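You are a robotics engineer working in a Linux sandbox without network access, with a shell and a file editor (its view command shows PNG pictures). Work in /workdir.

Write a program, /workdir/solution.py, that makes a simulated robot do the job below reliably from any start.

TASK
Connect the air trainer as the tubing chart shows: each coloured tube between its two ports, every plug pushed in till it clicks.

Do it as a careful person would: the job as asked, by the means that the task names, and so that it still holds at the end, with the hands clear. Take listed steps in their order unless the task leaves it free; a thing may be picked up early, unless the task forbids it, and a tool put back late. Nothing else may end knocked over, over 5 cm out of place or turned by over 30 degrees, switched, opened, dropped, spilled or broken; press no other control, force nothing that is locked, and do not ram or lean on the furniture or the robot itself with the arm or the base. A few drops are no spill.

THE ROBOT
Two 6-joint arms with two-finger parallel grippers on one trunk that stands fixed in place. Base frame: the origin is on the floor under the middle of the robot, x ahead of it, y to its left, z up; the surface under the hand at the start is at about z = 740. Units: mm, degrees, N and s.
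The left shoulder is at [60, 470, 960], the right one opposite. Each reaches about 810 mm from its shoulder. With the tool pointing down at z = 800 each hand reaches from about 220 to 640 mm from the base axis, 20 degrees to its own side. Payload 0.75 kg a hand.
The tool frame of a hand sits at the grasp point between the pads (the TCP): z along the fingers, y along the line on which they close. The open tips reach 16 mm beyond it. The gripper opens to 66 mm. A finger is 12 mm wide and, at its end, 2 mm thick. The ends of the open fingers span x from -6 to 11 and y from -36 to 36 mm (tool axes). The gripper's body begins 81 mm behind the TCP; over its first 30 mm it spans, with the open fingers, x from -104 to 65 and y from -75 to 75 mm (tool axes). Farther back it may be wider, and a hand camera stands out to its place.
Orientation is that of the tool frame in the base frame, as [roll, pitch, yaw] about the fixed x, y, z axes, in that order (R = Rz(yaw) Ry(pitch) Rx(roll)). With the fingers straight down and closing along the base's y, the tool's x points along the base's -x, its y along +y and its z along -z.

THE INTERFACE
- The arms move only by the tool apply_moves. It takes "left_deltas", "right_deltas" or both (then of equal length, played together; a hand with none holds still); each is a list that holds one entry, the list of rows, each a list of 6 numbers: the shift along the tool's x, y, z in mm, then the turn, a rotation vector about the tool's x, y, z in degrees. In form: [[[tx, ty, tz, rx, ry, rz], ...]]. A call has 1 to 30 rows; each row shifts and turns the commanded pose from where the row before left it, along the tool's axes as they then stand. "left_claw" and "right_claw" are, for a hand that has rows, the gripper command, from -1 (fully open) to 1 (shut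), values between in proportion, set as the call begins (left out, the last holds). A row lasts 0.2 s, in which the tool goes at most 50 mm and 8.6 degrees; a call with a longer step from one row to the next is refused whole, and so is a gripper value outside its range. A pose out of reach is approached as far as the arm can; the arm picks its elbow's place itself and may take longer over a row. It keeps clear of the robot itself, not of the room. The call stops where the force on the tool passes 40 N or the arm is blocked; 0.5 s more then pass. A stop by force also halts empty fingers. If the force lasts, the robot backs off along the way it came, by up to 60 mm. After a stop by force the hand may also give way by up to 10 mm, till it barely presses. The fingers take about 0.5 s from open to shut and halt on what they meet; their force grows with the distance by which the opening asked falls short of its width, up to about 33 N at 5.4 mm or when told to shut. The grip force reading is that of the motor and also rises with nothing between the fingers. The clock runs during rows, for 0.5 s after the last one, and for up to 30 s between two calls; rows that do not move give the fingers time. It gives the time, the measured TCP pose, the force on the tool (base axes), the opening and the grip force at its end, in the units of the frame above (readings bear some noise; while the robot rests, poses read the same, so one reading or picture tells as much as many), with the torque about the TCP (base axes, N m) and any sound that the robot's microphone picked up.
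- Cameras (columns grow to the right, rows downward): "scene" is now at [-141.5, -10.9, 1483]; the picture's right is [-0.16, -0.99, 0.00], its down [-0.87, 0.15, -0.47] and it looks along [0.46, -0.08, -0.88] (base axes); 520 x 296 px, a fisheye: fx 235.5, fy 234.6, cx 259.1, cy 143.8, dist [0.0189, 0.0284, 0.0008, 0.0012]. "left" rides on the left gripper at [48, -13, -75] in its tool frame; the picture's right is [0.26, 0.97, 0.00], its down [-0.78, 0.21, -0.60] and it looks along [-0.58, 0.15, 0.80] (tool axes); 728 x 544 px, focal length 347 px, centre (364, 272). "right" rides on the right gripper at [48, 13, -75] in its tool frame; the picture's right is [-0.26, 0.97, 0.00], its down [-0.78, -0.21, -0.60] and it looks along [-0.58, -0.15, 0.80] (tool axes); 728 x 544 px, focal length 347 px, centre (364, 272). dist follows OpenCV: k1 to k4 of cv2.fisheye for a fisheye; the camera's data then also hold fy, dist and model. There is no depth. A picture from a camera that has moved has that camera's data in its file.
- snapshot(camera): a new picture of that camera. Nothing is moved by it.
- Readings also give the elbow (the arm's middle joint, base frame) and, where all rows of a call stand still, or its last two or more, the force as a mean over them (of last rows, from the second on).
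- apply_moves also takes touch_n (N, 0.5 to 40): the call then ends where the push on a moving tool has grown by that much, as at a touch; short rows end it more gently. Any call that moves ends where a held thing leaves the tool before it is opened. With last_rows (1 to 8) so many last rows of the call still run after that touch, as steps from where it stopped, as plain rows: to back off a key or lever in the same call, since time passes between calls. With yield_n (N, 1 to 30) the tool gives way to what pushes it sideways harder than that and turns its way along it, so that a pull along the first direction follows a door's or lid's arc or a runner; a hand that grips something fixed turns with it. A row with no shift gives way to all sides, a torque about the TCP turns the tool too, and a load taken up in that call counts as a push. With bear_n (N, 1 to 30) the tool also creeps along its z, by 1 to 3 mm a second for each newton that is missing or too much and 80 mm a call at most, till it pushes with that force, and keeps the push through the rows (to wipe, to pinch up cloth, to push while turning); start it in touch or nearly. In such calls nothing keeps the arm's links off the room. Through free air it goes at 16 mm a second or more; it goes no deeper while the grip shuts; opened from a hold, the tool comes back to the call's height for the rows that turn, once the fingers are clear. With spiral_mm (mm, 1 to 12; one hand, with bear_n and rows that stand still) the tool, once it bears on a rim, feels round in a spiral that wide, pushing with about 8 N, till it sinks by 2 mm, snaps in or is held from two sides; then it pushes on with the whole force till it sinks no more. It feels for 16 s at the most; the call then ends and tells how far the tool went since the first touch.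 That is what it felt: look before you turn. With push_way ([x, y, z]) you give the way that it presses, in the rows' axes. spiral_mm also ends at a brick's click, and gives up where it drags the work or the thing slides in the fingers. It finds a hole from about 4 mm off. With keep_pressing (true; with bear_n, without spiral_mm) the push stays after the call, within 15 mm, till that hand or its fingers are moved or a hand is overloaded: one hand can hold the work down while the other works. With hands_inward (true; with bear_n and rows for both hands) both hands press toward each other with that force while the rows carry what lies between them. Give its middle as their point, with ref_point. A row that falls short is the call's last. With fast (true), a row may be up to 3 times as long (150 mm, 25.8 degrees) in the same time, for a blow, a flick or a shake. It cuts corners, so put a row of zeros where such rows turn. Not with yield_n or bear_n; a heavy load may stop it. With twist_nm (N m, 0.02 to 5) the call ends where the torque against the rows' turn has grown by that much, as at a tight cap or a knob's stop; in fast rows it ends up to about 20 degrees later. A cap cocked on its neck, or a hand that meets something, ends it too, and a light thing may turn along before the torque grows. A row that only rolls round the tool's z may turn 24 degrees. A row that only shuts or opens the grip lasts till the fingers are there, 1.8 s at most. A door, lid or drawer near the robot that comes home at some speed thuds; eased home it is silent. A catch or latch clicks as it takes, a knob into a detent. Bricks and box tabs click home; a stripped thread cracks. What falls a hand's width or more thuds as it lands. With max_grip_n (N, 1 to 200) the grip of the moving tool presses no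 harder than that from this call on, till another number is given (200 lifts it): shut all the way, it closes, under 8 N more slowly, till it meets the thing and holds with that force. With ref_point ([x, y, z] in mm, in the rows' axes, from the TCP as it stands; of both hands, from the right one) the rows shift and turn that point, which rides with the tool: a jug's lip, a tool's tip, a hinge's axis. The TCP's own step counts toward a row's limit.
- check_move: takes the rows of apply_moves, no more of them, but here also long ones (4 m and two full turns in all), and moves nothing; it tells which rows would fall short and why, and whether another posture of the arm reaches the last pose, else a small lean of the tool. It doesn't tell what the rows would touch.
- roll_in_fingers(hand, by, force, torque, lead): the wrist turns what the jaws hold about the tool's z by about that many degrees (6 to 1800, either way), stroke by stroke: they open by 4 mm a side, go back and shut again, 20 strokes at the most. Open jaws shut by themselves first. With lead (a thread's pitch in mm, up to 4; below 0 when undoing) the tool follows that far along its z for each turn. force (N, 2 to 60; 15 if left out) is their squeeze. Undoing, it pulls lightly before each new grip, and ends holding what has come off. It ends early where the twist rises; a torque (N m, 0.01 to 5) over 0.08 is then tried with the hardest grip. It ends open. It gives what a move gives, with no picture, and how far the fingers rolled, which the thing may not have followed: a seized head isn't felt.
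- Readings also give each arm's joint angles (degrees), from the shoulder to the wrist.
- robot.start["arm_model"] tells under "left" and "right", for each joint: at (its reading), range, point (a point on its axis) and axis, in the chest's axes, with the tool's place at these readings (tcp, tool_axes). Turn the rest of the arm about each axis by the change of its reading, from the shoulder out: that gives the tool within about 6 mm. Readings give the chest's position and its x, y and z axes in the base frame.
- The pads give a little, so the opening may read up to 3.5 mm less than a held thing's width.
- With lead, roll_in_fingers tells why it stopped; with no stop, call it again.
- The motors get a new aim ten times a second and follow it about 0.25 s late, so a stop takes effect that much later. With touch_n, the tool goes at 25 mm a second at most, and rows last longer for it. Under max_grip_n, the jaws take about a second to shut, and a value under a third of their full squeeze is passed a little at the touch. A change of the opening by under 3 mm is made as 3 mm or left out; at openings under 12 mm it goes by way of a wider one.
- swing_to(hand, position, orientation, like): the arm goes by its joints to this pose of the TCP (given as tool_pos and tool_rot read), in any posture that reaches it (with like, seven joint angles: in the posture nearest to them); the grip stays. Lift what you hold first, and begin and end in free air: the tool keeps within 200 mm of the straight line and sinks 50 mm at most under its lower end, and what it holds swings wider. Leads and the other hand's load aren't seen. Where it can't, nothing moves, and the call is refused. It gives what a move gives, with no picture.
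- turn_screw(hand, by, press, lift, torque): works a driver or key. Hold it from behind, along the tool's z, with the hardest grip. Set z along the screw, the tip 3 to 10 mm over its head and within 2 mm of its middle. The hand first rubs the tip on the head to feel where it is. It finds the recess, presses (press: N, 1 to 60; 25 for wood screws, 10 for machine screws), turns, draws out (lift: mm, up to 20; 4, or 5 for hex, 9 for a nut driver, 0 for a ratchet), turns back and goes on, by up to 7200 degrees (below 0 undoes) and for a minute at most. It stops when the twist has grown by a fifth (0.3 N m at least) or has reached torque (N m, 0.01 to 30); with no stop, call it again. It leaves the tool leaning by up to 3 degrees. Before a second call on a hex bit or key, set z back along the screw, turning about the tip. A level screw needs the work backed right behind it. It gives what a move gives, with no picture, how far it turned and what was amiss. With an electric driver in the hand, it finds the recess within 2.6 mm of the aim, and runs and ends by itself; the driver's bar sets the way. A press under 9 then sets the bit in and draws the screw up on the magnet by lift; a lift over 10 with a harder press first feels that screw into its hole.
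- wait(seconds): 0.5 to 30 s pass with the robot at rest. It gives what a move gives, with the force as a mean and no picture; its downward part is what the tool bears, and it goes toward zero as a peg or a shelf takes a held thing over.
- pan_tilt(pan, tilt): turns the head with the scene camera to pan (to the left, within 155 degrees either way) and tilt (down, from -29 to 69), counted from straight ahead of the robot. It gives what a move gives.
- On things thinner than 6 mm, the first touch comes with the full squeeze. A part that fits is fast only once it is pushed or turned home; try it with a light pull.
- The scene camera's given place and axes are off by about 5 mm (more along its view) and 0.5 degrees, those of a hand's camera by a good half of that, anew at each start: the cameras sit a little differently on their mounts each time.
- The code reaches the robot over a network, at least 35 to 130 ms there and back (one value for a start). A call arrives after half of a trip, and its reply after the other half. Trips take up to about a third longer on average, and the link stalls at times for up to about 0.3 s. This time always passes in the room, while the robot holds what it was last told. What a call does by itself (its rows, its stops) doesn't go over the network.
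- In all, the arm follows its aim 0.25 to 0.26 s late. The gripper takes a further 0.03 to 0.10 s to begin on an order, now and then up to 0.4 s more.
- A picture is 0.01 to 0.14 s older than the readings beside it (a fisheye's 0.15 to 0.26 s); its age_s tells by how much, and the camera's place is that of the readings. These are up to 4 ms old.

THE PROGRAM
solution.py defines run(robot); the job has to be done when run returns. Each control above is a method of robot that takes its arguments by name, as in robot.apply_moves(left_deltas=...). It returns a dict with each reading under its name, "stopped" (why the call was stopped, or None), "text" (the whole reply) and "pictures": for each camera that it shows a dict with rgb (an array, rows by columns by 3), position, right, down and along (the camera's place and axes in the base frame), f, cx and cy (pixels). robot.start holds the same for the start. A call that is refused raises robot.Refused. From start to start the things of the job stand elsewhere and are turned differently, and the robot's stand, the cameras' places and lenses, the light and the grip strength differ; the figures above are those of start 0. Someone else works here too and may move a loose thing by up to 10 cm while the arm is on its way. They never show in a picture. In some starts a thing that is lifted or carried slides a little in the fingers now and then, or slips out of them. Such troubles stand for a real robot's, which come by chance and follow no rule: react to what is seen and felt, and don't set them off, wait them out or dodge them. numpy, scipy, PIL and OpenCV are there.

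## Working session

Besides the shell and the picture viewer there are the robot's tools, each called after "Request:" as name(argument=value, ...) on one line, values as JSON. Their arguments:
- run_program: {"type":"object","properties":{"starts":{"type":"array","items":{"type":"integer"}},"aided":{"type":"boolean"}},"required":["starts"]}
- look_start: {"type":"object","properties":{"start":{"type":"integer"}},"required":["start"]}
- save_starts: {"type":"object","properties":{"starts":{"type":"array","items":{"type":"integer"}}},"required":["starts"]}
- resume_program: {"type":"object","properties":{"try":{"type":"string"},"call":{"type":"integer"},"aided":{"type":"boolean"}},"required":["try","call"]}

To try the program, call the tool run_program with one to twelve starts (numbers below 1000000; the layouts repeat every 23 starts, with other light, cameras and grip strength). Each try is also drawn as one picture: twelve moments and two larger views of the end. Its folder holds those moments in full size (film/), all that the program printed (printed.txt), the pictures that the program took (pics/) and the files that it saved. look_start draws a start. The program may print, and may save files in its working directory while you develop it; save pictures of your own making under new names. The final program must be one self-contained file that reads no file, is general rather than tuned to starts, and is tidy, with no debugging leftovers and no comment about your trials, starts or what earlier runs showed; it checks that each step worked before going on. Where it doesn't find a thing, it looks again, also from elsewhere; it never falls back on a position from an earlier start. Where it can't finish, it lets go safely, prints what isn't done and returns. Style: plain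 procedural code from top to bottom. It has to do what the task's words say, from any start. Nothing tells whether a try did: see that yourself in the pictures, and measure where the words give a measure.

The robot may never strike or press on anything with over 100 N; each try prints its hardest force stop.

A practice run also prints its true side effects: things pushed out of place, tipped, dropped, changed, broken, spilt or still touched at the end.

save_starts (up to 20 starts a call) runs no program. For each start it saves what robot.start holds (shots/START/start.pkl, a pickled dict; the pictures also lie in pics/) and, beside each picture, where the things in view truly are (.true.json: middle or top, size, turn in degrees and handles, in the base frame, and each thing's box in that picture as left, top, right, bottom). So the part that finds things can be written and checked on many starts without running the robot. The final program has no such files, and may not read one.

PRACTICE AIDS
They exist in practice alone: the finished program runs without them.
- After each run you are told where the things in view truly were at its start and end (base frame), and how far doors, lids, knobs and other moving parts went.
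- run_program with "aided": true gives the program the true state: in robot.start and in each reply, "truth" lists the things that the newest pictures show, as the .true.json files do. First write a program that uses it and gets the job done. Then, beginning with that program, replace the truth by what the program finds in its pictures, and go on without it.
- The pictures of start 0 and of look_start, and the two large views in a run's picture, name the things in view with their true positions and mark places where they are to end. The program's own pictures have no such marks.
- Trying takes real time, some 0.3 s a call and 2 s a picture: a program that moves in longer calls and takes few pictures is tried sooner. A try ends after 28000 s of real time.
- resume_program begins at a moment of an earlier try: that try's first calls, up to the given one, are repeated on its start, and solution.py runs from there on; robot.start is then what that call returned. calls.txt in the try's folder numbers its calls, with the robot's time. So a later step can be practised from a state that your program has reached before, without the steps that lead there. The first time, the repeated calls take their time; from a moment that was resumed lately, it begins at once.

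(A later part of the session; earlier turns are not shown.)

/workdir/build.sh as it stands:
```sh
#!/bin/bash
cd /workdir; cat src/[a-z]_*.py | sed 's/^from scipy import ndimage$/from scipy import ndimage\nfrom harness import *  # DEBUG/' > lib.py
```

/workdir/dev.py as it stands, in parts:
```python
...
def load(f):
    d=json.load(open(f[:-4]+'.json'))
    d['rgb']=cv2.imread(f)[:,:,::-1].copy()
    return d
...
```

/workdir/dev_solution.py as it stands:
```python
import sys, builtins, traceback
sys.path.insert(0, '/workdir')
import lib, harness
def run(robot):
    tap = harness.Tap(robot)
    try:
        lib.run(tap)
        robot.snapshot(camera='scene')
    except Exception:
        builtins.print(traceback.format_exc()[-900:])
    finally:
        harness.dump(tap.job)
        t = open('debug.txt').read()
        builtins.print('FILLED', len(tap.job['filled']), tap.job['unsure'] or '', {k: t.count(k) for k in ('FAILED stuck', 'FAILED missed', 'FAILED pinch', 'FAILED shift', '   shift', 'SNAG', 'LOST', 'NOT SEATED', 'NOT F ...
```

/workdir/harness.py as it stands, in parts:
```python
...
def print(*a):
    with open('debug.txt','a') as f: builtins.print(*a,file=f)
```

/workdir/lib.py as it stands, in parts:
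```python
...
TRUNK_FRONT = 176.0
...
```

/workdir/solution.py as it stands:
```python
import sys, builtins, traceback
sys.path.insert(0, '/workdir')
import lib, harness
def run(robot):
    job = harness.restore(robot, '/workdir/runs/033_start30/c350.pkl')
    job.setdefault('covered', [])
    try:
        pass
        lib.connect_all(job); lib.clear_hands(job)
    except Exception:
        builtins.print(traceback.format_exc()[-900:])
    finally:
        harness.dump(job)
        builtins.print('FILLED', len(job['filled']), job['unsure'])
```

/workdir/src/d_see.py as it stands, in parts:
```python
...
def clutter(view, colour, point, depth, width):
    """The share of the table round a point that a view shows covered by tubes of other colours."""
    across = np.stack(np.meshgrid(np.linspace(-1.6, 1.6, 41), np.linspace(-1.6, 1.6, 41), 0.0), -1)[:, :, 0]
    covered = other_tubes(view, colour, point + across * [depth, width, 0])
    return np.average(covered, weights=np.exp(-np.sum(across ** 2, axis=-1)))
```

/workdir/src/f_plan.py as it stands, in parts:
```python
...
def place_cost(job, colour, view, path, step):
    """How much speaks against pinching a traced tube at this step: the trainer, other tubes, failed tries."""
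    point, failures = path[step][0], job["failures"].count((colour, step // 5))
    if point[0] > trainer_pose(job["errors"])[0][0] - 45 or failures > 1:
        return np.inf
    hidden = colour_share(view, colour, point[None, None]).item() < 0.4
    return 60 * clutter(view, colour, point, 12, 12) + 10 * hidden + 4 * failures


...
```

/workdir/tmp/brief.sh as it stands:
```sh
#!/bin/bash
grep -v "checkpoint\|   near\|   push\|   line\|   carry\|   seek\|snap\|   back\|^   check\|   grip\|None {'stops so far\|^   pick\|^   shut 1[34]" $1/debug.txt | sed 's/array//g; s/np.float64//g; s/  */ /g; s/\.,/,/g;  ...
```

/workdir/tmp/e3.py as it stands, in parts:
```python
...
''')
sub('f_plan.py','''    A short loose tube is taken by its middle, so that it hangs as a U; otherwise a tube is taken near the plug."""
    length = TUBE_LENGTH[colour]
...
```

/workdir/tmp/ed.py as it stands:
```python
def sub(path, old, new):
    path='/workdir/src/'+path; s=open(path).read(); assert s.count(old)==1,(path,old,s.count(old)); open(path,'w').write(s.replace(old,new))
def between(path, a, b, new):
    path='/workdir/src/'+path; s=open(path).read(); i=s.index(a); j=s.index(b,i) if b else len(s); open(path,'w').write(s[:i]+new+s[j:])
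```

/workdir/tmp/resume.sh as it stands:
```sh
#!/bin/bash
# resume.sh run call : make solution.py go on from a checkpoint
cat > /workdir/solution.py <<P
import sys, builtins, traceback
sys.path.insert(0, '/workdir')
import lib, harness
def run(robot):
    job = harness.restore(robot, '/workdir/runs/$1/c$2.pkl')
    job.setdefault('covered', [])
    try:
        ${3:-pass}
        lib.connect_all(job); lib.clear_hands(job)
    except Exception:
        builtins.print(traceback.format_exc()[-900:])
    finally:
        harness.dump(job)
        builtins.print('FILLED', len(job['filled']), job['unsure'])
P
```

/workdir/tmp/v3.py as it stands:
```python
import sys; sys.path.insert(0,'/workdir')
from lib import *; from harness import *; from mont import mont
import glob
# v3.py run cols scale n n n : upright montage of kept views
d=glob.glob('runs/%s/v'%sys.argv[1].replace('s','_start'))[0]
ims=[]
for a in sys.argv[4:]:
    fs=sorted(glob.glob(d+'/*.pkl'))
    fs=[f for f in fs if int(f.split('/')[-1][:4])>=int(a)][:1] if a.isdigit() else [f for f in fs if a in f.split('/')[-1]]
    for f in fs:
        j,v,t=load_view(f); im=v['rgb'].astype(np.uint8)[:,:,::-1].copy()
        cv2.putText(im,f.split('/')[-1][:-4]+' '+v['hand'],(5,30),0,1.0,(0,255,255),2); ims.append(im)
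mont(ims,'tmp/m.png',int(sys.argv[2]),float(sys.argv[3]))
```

Request:
resume_program(try="033_start27", call=239)

```text
start 27: the program ran to its end; ended at 667 s after 345 calls; force stops 0; side effects: none; picture: runs/035_start27/film.png
truly, at the start (base frame, mm): red link tube middle [329.0, 142.0, 744.0]; red tube plug middle [479.0, 153.0, 747.0], turned -117.0 degrees; red tube plug middle [411.0, 18.0, 747.0], turned -114.0 degrees; green link tube middle [307.0, 94.0, 745.0]; green tube plug middle [378.0, 164.0, 747.0], turned -63.0 degrees; green tube plug middle [399.0, 92.0, 748.0], turned -68.0 degrees; yellow link tube middle [366.0, -252.0, 743.0]; yellow tube plug middle [460.0, -235.0, 747.0], turned -100.0 degrees; yellow tube plug middle [447.0, -302.0, 747.0], turned -100.0 degrees; blue link tube middle [335.0, 433.0, 743.0]; blue tube plug middle [433.0, 452.0, 747.0], turned -99.0 degrees; blue tube plug middle [422.0, 385.0, 747.0], turned -99.0 degrees; orange link tube middle [299.0, -169.0, 743.0]; orange tube plug middle [382.0, -94.0, 747.0], turned -65.0 degrees; orange tube plug middle [410.0, -155.0, 747.0], turned -65.0 degrees; start valve button middle [567.0, 163.0, 830.0], slid to -0.0 (shut 0.0, open 5.0)
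truly, at the end (base frame, mm): red link tube middle [403.0, 161.0, 757.0]; red tube plug middle [509.0, 322.0, 780.0], turned -90.0 degrees; red tube plug middle [509.0, 13.0, 780.0], turned -90.0 degrees; green link tube middle [423.0, 231.0, 764.0]; green tube plug middle [509.0, 268.0, 780.0], turned -90.0 degrees; green tube plug middle [509.0, 188.0, 780.0], turned -90.0 degrees; yellow link tube middle [425.0, 98.0, 761.0]; yellow tube plug middle [509.0, 137.0, 780.0], turned -90.0 degrees; yellow tube plug middle [509.0, 59.0, 780.0], turned -90.0 degrees; blue link tube middle [427.0, -86.0, 771.0]; blue tube plug middle [509.0, -147.0, 780.0], turned -91.0 degrees; blue tube plug middle [509.0, -33.0, 780.0], turned -90.0 degrees; orange link tube middle [412.0, -166.0, 761.0]; orange tube plug middle [509.0, -79.0, 780.0], turned -90.0 degrees; orange tube plug middle [509.0, -253.0, 780.0], turned -90.0 degrees
truly, parts that move: start valve button slides from 0 (shut) to 5 (open) mm: -0 at the start, -0 to -0 on the way, -0 at the end
FILLED 10 set()
```

```bash
cd /workdir && tmp/brief.sh runs/035_start27; tmp/resume.sh 033_start30 350; ls runs/033_start30/c3*.pkl
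```

```text
red call 242 [[501, 134, 746], -81, 0] []
 traced 40 plans 0
 traced 45 plans 0
 traced 25 plans 0
 traced 47 plans 0
 draw left 204 [375.8 160.5 760.2] 278 cost -25.5 to [318.8 12.9 15. ]
 aside [ 6.4, 0.9, -0. ], 7.0
 shut 2.1 miss [0.5 0.7 0.8 0.2 0.2 0.1]
red call 284 [[411, 282, 748], 60, 0] [False, 0.5, 0, 'left', 21]
yellow call 323 [[ 457, -233, 751], -10, 3, [ 445, -300, 749], -10, 4] [False, 27.6, 4, 'right', 28]
 traced 47 plans 4
 shift right whole 136 [ 313.6 -238.5 743.2] 78 12 cost 0.1 to [446.3 99. 740.2]
 aside [-0.5, 0.1, -0. ], 1.0
 shut 2.8 miss [-0.2 -0.9 0.5 -0.3 0.1 0.1]
yellow call 355 [[413, 77, 750], 12, 4, [411, 154, 749], 11, 3] [False, 0.0, 4, 'left', 21]
yellow call 385 [[418, 164, 752], 40, 3] [False, 0.0, 3, 'left', 21]
blue call 421 [[414, 386, 751], -9, 8, [425, 453, 749], -9, 6] [False, 32.5, 6, 'left', 13]
 traced 47 plans 4
 shift left whole 136 [272.3 429.6 743.2] 285 -15 cost 1.6 to [431.3 -48.9 740.2]
 aside [-0, -0, 0], -1.0
 shut 3.1 miss [-0.2 -1.3 0.8 -0.1 0. -0.2]
blue call 455 [[421, -75, 748], -24, 8, [397, -61, 749], 27, 6] [False, 0.0, 8, 'right', 21]
 FAILED missed
blue call 505 [[381, -69, 748], 79, 6, [ 427, -147, 749], -5, 8] [False, 0.5, 6, 'right', 21]
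blue call 539 [[ 395, -129, 749], -95, 8] [False, 1.6, 8, 'right', 13]
runs/033_start30/c313.pkl
runs/033_start30/c350.pkl
runs/033_start30/c363.pkl
runs/033_start30/c37.pkl
runs/033_start30/c375.pkl
runs/033_start30/c387.pkl
runs/033_start30/c399.pkl
```

Request:
resume_program(try="033_start30", call=350)

```text
start 30: the program ran to its end; ended at 643 s after 190 calls; force stops 0; side effects: none; picture: runs/036_start30/film.png
truly, at the start (base frame, mm): red link tube middle [312.0, 153.0, 743.0]; red tube plug middle [461.0, 143.0, 747.0], turned -124.0 degrees; red tube plug middle [377.0, 19.0, 747.0], turned -124.0 degrees; green link tube middle [367.0, 269.0, 743.0]; green tube plug middle [459.0, 255.0, 747.0], turned -122.0 degrees; green tube plug middle [424.0, 197.0, 747.0], turned -122.0 degrees; yellow link tube middle [297.0, -110.0, 745.0]; yellow tube plug middle [395.0, -129.0, 747.0], turned -118.0 degrees; yellow tube plug middle [352.0, -182.0, 747.0], turned -119.0 degrees; blue link tube middle [247.0, 368.0, 743.0]; blue tube plug middle [346.0, 383.0, 747.0], turned -102.0 degrees; blue tube plug middle [332.0, 316.0, 747.0], turned -102.0 degrees; orange link tube middle [355.0, -97.0, 743.0]; orange tube plug middle [463.0, -130.0, 747.0], turned -124.0 degrees; orange tube plug middle [424.0, -183.0, 747.0], turned -122.0 degrees; start valve button middle [567.0, 163.0, 830.0], slid to -0.0 (shut 0.0, open 5.0)
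truly, at the end (base frame, mm): red link tube middle [403.0, 166.0, 757.0]; red tube plug middle [509.0, 322.0, 780.0], turned -90.0 degrees; red tube plug middle [509.0, 13.0, 780.0], turned -90.0 degrees; green link tube middle [425.0, 227.0, 767.0]; green tube plug middle [509.0, 268.0, 780.0], turned -90.0 degrees; green tube plug middle [509.0, 188.0, 780.0], turned -90.0 degrees; yellow link tube middle [423.0, 98.0, 766.0]; yellow tube plug middle [509.0, 137.0, 780.0], turned -90.0 degrees; yellow tube plug middle [509.0, 59.0, 780.0], turned -90.0 degrees; blue link tube middle [435.0, -95.0, 783.0]; blue tube plug middle [509.0, -33.0, 780.0], turned -90.0 degrees; blue tube plug middle [509.0, -147.0, 780.0], turned 89.0 degrees; orange link tube middle [412.0, -168.0, 760.0]; orange tube plug middle [509.0, -79.0, 780.0], turned -90.0 degrees; orange tube plug middle [509.0, -253.0, 780.0], turned -90.0 degrees; start valve button middle [567.0, 163.0, 830.0], slid to -0.0 (shut 0.0, open 5.0)
truly, parts that move: start valve button slides from 0 (shut) to 5 (open) mm: -0 at the start, -0 to -0 on the way, -0 at the end
FILLED 10 set()
```

```bash
cd /workdir && cp dev_solution.py solution.py; tmp/brief.sh runs/036_start30; for f in runs/03[135]_*/debug.txt; do python3 - $f <<'E'
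import sys,re
L=open(sys.argv[1]).read().split('\n')
for i,l in enumerate(L):
    if 'FAILED missed' in l:
        j=max(k for k in range(i) if L[k].startswith('   grip'))
        k=max(k for k in range(i) if ' call ' in L[k] and not L[k].startswith('check'))
        print(sys.argv[1][5:-10], L[k][:16], '|', re.sub(' +',' ',L[j]), '|', ' '.join(x.split()[0] for x in L[j+1:i])[:150])
E
done
```

```text
blue call 353 [[315, 305, 751], -20, 8, [342, 380, 748], -12, 6] []
 traced 47 plans 4
 shift left whole 112 [194.2 357.1 743. ] 314 -44 cost 7.9 to [432.8 -32.4 740. ]
 aside None
 FAILED pinch
blue call 366 [[317, 307, 751], -20, 8, [344, 382, 748], -12, 6] []
 traced 47 plans 4
 shift left whole 160 [194. 398.9 743. ] 48 42 cost 8.7 to [432.8 -32.5 740. ]
 aside None
 FAILED pinch
blue call 379 [[318, 307, 751], -21, 8, [345, 382, 748], -12, 6] [False, 38.0, 6, 'left', 13]
 traced 47 plans 4
 shift left whole 120 [190.2 361.1 742.9] 307 -37 cost 8.1 to [432.7 -32.5 739.9]
 aside [-0, -0, 0], 1.0
 shut 0.0 miss [-2.8 0.6 0.7 0.1 0.7 0.1]
 FAILED pinch
blue call 401 [[315, 308, 752], -16, 8, [344, 382, 749], -10, 6] [False, 37.8, 6, 'left', 13]
blue call 450 [[375, 36, 748], 122, 8] []
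 traced 47 plans 3
 shift right near 64 [418.1 -38.4 742.9] 105 -150 cost 0.3 to [ 447.5 -149.4 739.9]
 aside [-1. , -0.3, -0. ], 3.0
 shut 2.9 miss [ 1.9 2. 5.2 0.5 -0.5 -0. ]
 [call 467] stopped in row 3 right hand: the held thing left the tool 
 LOST
 FAILED shift
blue call 472 [[379, 32, 749], 126, 8] []
 traced 47 plans 3
 shift right near 56 [423.9 -31.9 742.9] 115 -160 cost 0.9 to [ 432.5 -149.4 739.9]
 aside [0.9, 0.4, 0. ], 1.0
 shut 2.6 miss [-1.1 -0.5 0.7 -0.1 0.3 0.1]
blue call 498 [[ 447, -192, 750], -40, 8] [False, 0.0, 8, 'right', 21]
031_start12 red call 181 [(a |  grip [ 1.4 -0.2 -1.5 -0.4 -1.3 -1.9] | line line near near seek push push push push push push back back back back back back back back check
031_start12 yellow call 403  |  grip [ 1.7 -0.2 -2.7 -6.2 2. -0.5] | line line near near seek push push push push push back back back back check
031_start13 yellow call 383  |  grip [-4.9 -0.2 -6.8 -0.5 2.1 0.4] | line check
031_start15 blue call 379 [( |  grip [ 1.5 -0.6 0.4 -0.2 5.8 -0.2] | line line near near seek push push push push push push push push push push push push push back back back back back back line line near near seek push 
031_start15 blue call 528 [( |  grip [ 0.8 -0.9 1.2 -2.1 13.6 0.5] | line line near near seek push push push push push push push push back back back back back check
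031_start6 blue call 441 [( |  grip [ 2.1 0.2 -4.1 0.2 -2.3 -0.1] | line line near near seek push push push push push push back back back back back check
031_start6 blue call 489 [( |  grip [ 4.6 0. -4.3 -1.3 0.4 1.1] | line line near near seek push push push push push push push [call push back back back back back back back check
033_start23 yellow call 312  |  grip [ 2.3 0.8 -1. 0.6 -0.9 -0.9] | check
033_start27 red call 271 [(a |  grip [ 0.2 -0.3 2.5 1.8 5. -0.7] | haul line line near near seek seek seek seek line line near near seek seek seek seek back back check
035_start27 blue call 455 [( |  grip [ 0.7 -0.3 -1.6 6. 12.6 -0.6] | line line near near seek push push push push push push push push back back back back back back check
```

```bash
cd /workdir && python3 tmp/v3.py 036s30 3 0.6 355 359 361 372 374 385 ; cat > tmp/push.py <<'E'
import sys,re
L=open('/workdir/runs/%s/debug.txt'%sys.argv[1].replace('s','_start')).read().split('\n')
i=next(k for k,l in enumerate(L) if ' call %s '%sys.argv[2] in l and not l.startswith('check'))
for l in L[i:]:
    if l.startswith('checkpoint'): break
    if not l.startswith(('   pick','   near -2')): print(re.sub(' +',' ',l)[:120])
E
python3 tmp/push.py 035s27 455; python3 tmp/push.py 031s12 181; python3 tmp/push.py 031s6 441
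```

```text
blue call 455 [(array([421., -75., 748.]), -24, 8), (array([397., -61., 749.]), 27, 6)] [(False, np.float64(0.0), 8, 'ri
 shut 14.3 miss [ 1.1 -0.2 0.4 0.1 -0.2 -0.2]
 grip [ 0.7 -0.3 -1.6 6. 12.6 -0.6]
 line -38 True grip change [-0.2 0. 0.2 2.6 0. -0.4] tip [-40.1 1.6 -4.2]
 line -24 True grip change [-0.3 0. 0.1 0.6 -0.1 0. ] tip [-25.4 0.7 -5.1]
 near 2.5 [ 2.8 0.2 -0.2] [-3.3 -3.7 0.4]
 seek 2.0 [ 4.7 -0. 0.3] [-6.9 -3. -3.2]
 push 10.0 [0. 0.] [6.3 0.1 1.2] [-10.7 -4.5 -2.3] [-0.1 0. 0.3] 0
 push 14.0 [0. 0.] [7.7 0.6 1.1] [-17.1 -4.1 -1.8] [-0.1 -0.1 0.3] 0
 push 18.0 [0. 0.] [7.9 0.7 1. ] [-23.7 -4.6 -1.4] [-0.1 -0.1 0.4] 0
 push 22.0 [1.5 0. ] [8.1 0.9 0.7] [-28.3 -6.5 -2.5] [-0.2 -0.5 0.6] 0
 push 22.0 [-1.5 0. ] [14.2 0.8 4.5] [-21.2 2.4 -4.1] [ 0.8 0. -0.5] 0
 push 22.0 [-1.5 0. ] [14.6 1.1 4.1] [-30.4 -5.9 2.7] [ 0.4 -0. -0.1] 0
 push 22.0 [0. 0.] [15.8 1.4 2.8] [-30.9 -8.2 3.3] [-0.2 -0.3 0.5] 0
 push 22.0 [0. 0.] [19.7 1.2 2.2] [-25.7 -4.7 -0.5] [ 0. -0.5 0.5] 0
 back 0 [19.4 0.5 2.7] [ 3.8 1.3 -2.2]
 back 3 [19.3 0.2 2.8] [ 6.1 2.6 -1.7]
 back 5 [19.1 0.2 2.8] [ 7.4 1.1 -0.6]
 back 7 [16.8 0. 2.6] [5.7 0.6 3.6]
 back 9 [12.1 0.5 1.4] [ 5.8 -1.6 6.1]
 back 12 [-14.8 16.3 -9.9] [2.1 2.1 0. ]
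 check [8] {8: 0.0, 7: 15.1}
 FAILED missed
red call 181 [(array([419., 124., 747.]), 2, 0), (array([422., -26., 749.]), 1, 5)] [(False, np.float64(0.0), 0, 'left',
 shut 14.1 miss [-0.2 -1.6 0.6 -0.1 -0. 0. ]
 grip [ 1.4 -0.2 -1.5 -0.4 -1.3 -1.9]
 line -38 True grip change [-0.7 -0.1 0.7 -0.3 0.5 0.3] tip [-40.3 -0.9 -4.5]
 line -24 True grip change [-0.3 -0. 0.2 0.3 0.6 0.2] tip [-26. -0.5 -5.8]
 near 2.5 [ 1. -0.9 -0.1] [-6.6 1.9 1.3]
 seek 2.0 [ 3. -0.6 0.1] [-5.3 -0.5 -4. ]
 push 10.0 [0. 0.] [ 4.1 -0.7 0.2] [-11.8 3.5 -4.4] [-0.3 -0.4 -0.2] 0
 push 11.0 [0. 0.] [ 6.9 -0.7 1.5] [-12. 3.1 -5.1] [-0.3 -0.5 0.1] 0
 push 15.0 [0. 0.] [ 8.5 -1. 1.4] [-21.6 4.4 -2.4] [-0.2 -0.3 -0.2] 0
 push 19.0 [0. 0.] [ 8.9 -1.3 1. ] [-24.9 4.8 -1.7] [-0.2 -0.2 -0.3] 0
 push 22.0 [1.5 0. ] [ 9.5 -1.4 0.6] [-33.6 6.1 -1. ] [-0.2 -0.5 -0.1] 0
 push 22.0 [-1.5 0. ] [22.9 -0.3 6.3] [-17.6 1.8 -2.9] [-0.5 -1.3 0.1] 0
 back 0 [22.5 0.1 6.3] [ 1.7 1.1 -1.2]
 back 3 [22.4 0.2 6.2] [ 5.8 0.9 -1.2]
 back 5 [22.4 0.2 6.2] [ 7.3 -0.3 0.2]
 back 7 [22.3 0.2 6.2] [ 7. -0.6 1.6]
 back 9 [18.7 0.3 5. ] [ 7.8 -0.5 4.8]
 back 12 [18.3 0.6 4.7] [15.7 -1.6 3.9]
 back 15 [17.9 0.5 4.5] [19.7 -2.9 3. ]
 back 18 [15.9 0.6 4. ] [22.2 -1.3 4.1]
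 check [0] {0: 0.0, 1: 14.9}
 FAILED missed
blue call 441 [(array([ 357., -216., 753.]), -11, 8)] [(False, np.float64(0.1), 8, 'right', 21)]
 shut 14.9 miss [ 0.7 -0.4 0.9 0.1 0. -0. ]
 grip [ 2.1 0.2 -4.1 0.2 -2.3 -0.1]
 line -38 True grip change [-0.8 0.2 0.9 0.2 2.9 0. ] tip [-38.8 2.4 -6. ]
 line -24 True grip change [ 0.3 -0.1 -0.4 0.6 -1.5 0.3] tip [-23.4 1.7 -5.1]
 near 2.5 [ 1.9 -0.4 -0.4] [-3.7 -1.1 0.7]
 seek 2.0 [3.1 0.1 0.1] [-6.1 1.4 -3.7]
 push 10.0 [0. 0.] [ 3.4 -0. 0.4] [-13.1 -1.9 -1.1] [ 0.1 -0.2 0.1] 0
 push 11.0 [0. 0.] [ 5.8 -0.3 1.2] [-12.2 -1.4 -4.1] [ 0.4 -0.6 0.1] 0
 push 11.0 [0. 0.] [ 6.2 -0. 1.3] [-16.7 -1.6 -1.9] [0.3 0. 0. ] 0
 push 15.0 [1.5 0. ] [ 6.7 -0.3 1.4] [-22.5 -3.7 -1.8] [ 0.1 -0.5 -0. ] 0
 push 19.0 [1.5 0. ] [ 7. -0.3 1.4] [-27.8 -4.9 -2.5] [-0.1 -0.1 -0.1] 0
 push 22.0 [-1.5 0. ] [19.6 -0.8 6.2] [-16.2 1.9 -0.7] [ 0.5 -0.8 -0.5] 0
 back 0 [19.3 0. 5.2] [ 0.1 -0.1 -2.9]
 back 3 [19.1 0.1 5. ] [ 4.9 -0.8 -1.7]
 back 5 [18.8 0.3 4.7] [ 5.9 1.2 -0.3]
 back 7 [7.9 5. 0.2] [ 0. -0.3 0.9]
 back 9 [ -9.2 3.8 -11.3] [ 3.8 2.8 -1.5]
 check [8] {8: 0.0, 7: 15.1}
 FAILED missed
```

View /workdir/tmp/m.png

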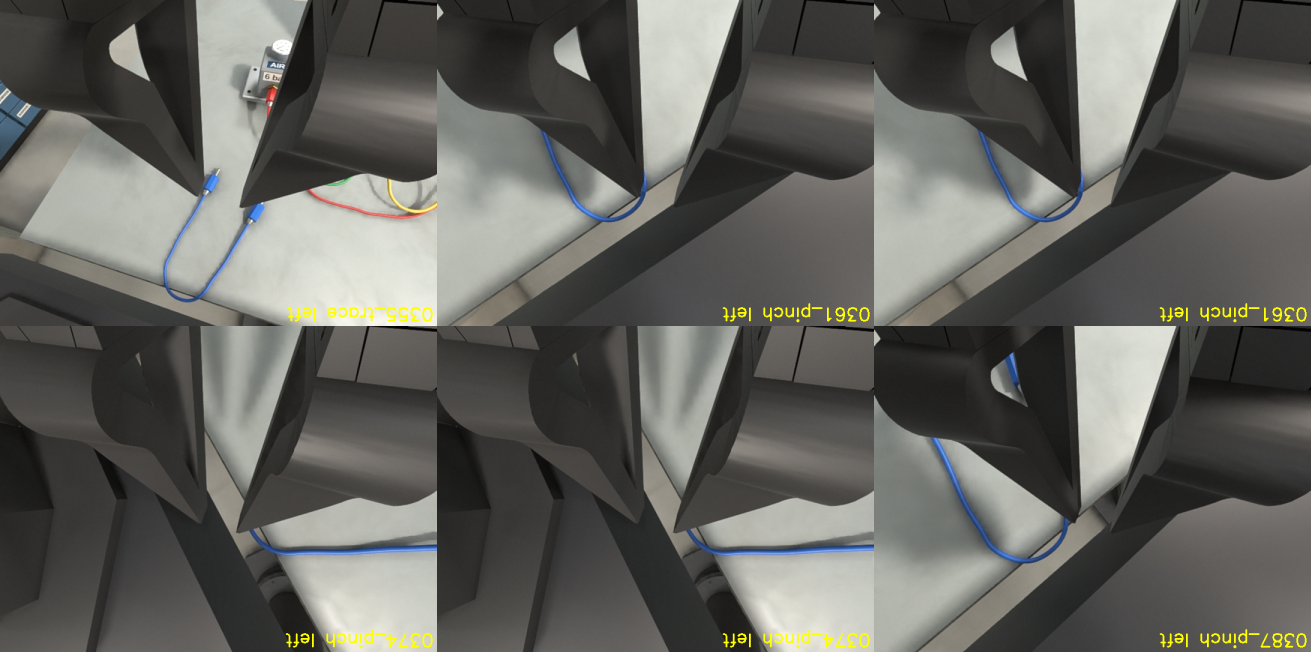

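```bash
cd /workdir && cat > tmp/pstat.py <<'E'
import sys,re,glob,numpy as np,collections
def nums(s): return [float(x) for x in re.findall(r'-?\d+\.?\d*(?:e-?\d+)?',s)]
seqs=[]
for f in sorted(sum((glob.glob('runs/%s_*/debug.txt'%a) for a in sys.argv[1:]),[])):
    cur=None; grip=None
    for l in open(f):
        if ' call ' in l and not l.startswith('check') and not l.startswith('  ['):
            m=re.search(r"(\d+), '(left|right)', (\d+)\)\]$",l.strip()); who=m.groups() if m else None
        if l.startswith('   grip'): grip=np.array(nums(l))
        if l.startswith('   line'): grip=grip+np.array(nums(l.split('change')[1])[:6]) if grip is not None else None
        if l.startswith('   push'):
            if cur is None: cur={'f':f[5:-10],'steps':[],'who':who,'grip':grip}; seqs.append(cur)
            cur['steps'].append(nums(l))
        elif not l.startswith('  [call'): cur=None
print(len(seqs))
c=collections.Counter()
for s in seqs:
    st=np.array(s['steps']); ok=st[-1,-1]>0
    s['ok']=ok; s['n']=len(st); s['last']=st[-1]
    rock=np.abs(st[-1,1:3]).max()>0
    n22=int((st[:,0]==22).sum())
    c[(ok,st[-1,0],min(n22,4))]+=1
for k in sorted(c): print(k,c[k])
for name,sel in (('easy',lambda s:s['ok'] and s['last'][0]<=19),('hard',lambda s:s['ok'] and s['last'][0]>19),('fail',lambda s:not s['ok'])):
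    S=[s for s in seqs if sel(s)]
    g=np.array([s['grip'] for s in S])
    # state at the first step with 14..15 N
    a=np.array([next((x for x in s['steps'] if 14<=x[0]<=15),s['steps'][-1]) for s in S])
    print(name,len(S),'grip',g.mean(0).round(1),g.std(0).round(1),'\n    at15',a.mean(0).round(1),a.std(0).round(1))
    print('    ',collections.Counter(s['who'][0] for s in S).most_common(), collections.Counter(s['who'][2] for s in S))
by=collections.defaultdict(list)
for s in seqs: by[s['f']].append('e' if s['ok'] and s['last'][0]<=19 else 'h' if s['ok'] else 'F')
for k,v in by.items(): print(k,''.join(v),end='; ')
E
python3 tmp/pstat.py 031 033
```

```text
248
(np.False_, np.float64(22.0), 1) 1
(np.False_, np.float64(22.0), 2) 5
(np.False_, np.float64(22.0), 3) 1
(np.False_, np.float64(22.0), 4) 3
(np.True_, np.float64(18.0), 0) 35
(np.True_, np.float64(19.0), 0) 79
(np.True_, np.float64(22.0), 1) 72
(np.True_, np.float64(22.0), 2) 21
(np.True_, np.float64(22.0), 3) 11
(np.True_, np.float64(22.0), 4) 20
easy 114 grip [0.2 0.  0.2 0.1 1.2 0. ] [1.1 0.5 1.1 1.2 1.7 0.4] 
    at15 [ 14.7  -0.1   0.   10.    0.1   0.9 -17.8   0.3  -4.   -0.   -0.2  -0.
   0. ] [0.5 0.7 0.  0.7 0.6 0.5 2.1 3.7 1.3 0.2 0.2 0.2 0. ]
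     [('7', 18), ('4', 16), ('5', 14), ('6', 12), ('1', 11), ('2', 11), ('9', 10), ('3', 10), ('8', 9), ('0', 3)] Counter({'21': 94, '13': 15, '28': 5})
hard 124 grip [ 0.1 -0.   0.3 -0.7  2.  -0.1] [1.8 0.5 1.4 2.8 3.1 0.6] 
    at15 [ 14.8   0.1   0.    8.8  -0.1   1.1 -18.4   0.2  -3.5  -0.   -0.1  -0.
   0. ] [0.4 0.9 0.  0.9 0.6 0.7 2.7 3.7 1.9 0.2 0.2 0.2 0. ]
     [('0', 21), ('3', 14), ('9', 14), ('8', 14), ('2', 13), ('1', 13), ('6', 11), ('5', 10), ('4', 8), ('7', 6)] Counter({'21': 104, '13': 12, '28': 8})
fail 10 grip [ 1.3 -0.3 -1.1 -2.4  2.3  0.2] [2.4 0.4 2.  3.7 4.6 0.8] 
    at15 [ 14.8  -0.3   0.    8.8  -0.    1.6 -20.   -0.2  -0.7   0.   -0.1  -0.1
   0. ] [0.4 1.1 0.  1.5 0.9 1.2 3.5 4.9 2.  0.2 0.2 0.2 0. ]
     [('8', 6), ('0', 1), ('3', 1), ('7', 1), ('5', 1)] Counter({'21': 6, '13': 3, '28': 1})
031_start0 heehhheh; 031_start10 heeeheehhe; 031_start11 hhheheehhh; 031_start12 ehheFhheFhhe; 031_start13 hheeeehehh; 031_start15 hhhehheeFFhFh; 031_start16 heehheeeee; 031_start18 eeheheeheh; 031_start19 ehehhheeee; 031_start20 ehhheheehe; 031_start22 eehehhhhee; 031_start6 hehehheehFFh; 033_start23 heheheeeeh; 033_start24 eehehehhhe; 033_start25 eheehhhhhh; 033_start26 hhehhhhhhe; 033_start27 hhhheheehh; 033_start28 eheeheeheh; 033_start29 hheehhehee; 033_start30 eeeeheehFhh; 033_start31 eheehehhhe; 033_start32 hhFehheheeh; 033_start33 hehehehhhe; 033_start34 eehheFeeeee; 
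```

```bash
cd /workdir && cat > tmp/e4.py <<'E'
import sys; sys.path.insert(0,'/workdir/tmp')
from ed import *
sub('f_plan.py','''    """How much speaks against pinching a traced tube at this step: the trainer, other tubes, failed tries."""''','''    """How much speaks against pinching a traced tube at this step: trainer, trunk, other tubes, failed tries."""''')
sub('f_plan.py','''    return 60 * clutter(view, colour, point, 12, 12) + 10 * hidden + 4 * failures''','''    cramped = max(0.0, TRUNK_FRONT + 30 - point[0])
    return 60 * clutter(view, colour, point, 12, 12) + 10 * hidden + 0.7 * cramped + 4 * failures''')
E
python3 tmp/e4.py; ./build.sh; python3 - <<'E'
import pickle,glob,numpy as np
for f in sorted(glob.glob('runs/03[13]_*/log.pkl')):
    log=pickle.load(open(f,'rb')); out=[]
    for h in ('left','right'):
        g=[r[h+'_gripper_force'] for n,name,kw,r in log if name=='apply_moves' and 13<r[h+'_grip_width']<15.5 and r[h+'_gripper_force']>10]
        out.append(round(float(np.median(g)),1))
    t=open(f.replace('log.pkl','debug.txt')).read()
    print(f[5:-8],out,t.count('back 0'),t.count('left the tool'),end=' | ')
E
```

```text
031_start0 [33.0, 33.0] 0 0 | 031_start10 [26.0, 26.0] 0 0 | 031_start11 [27.0, 27.0] 0 0 | 031_start12 [23.0, 23.1] 2 0 | 031_start13 [33.0, 33.0] 0 0 | 031_start15 [33.0, 33.0] 3 0 | 031_start16 [33.0, 32.9] 0 0 | 031_start18 [33.0, 33.0] 0 0 | 031_start19 [33.1, 33.0] 0 0 | 031_start20 [33.1, 33.1] 0 0 | 031_start22 [31.0, 31.1] 0 0 | 031_start6 [32.0, 32.0] 2 1 | 033_start23 [33.0, 33.0] 0 0 | 033_start24 [33.0, 33.0] 0 0 | 033_start25 [32.0, 32.0] 0 0 | 033_start26 [32.9, 33.0] 0 0 | 033_start27 [23.1, 23.0] 1 0 | 033_start28 [32.0, 32.1] 0 0 | 033_start29 [32.9, 33.0] 0 0 | 033_start30 [32.0, 32.0] 1 0 | 033_start31 [33.0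, 33.0] 0 0 | 033_start32 [29.0, 29.0] 1 0 | 033_start33 [21.9, 22.0] 0 0 | 033_start34 [33.0, 32.9] 1 0 | 
```

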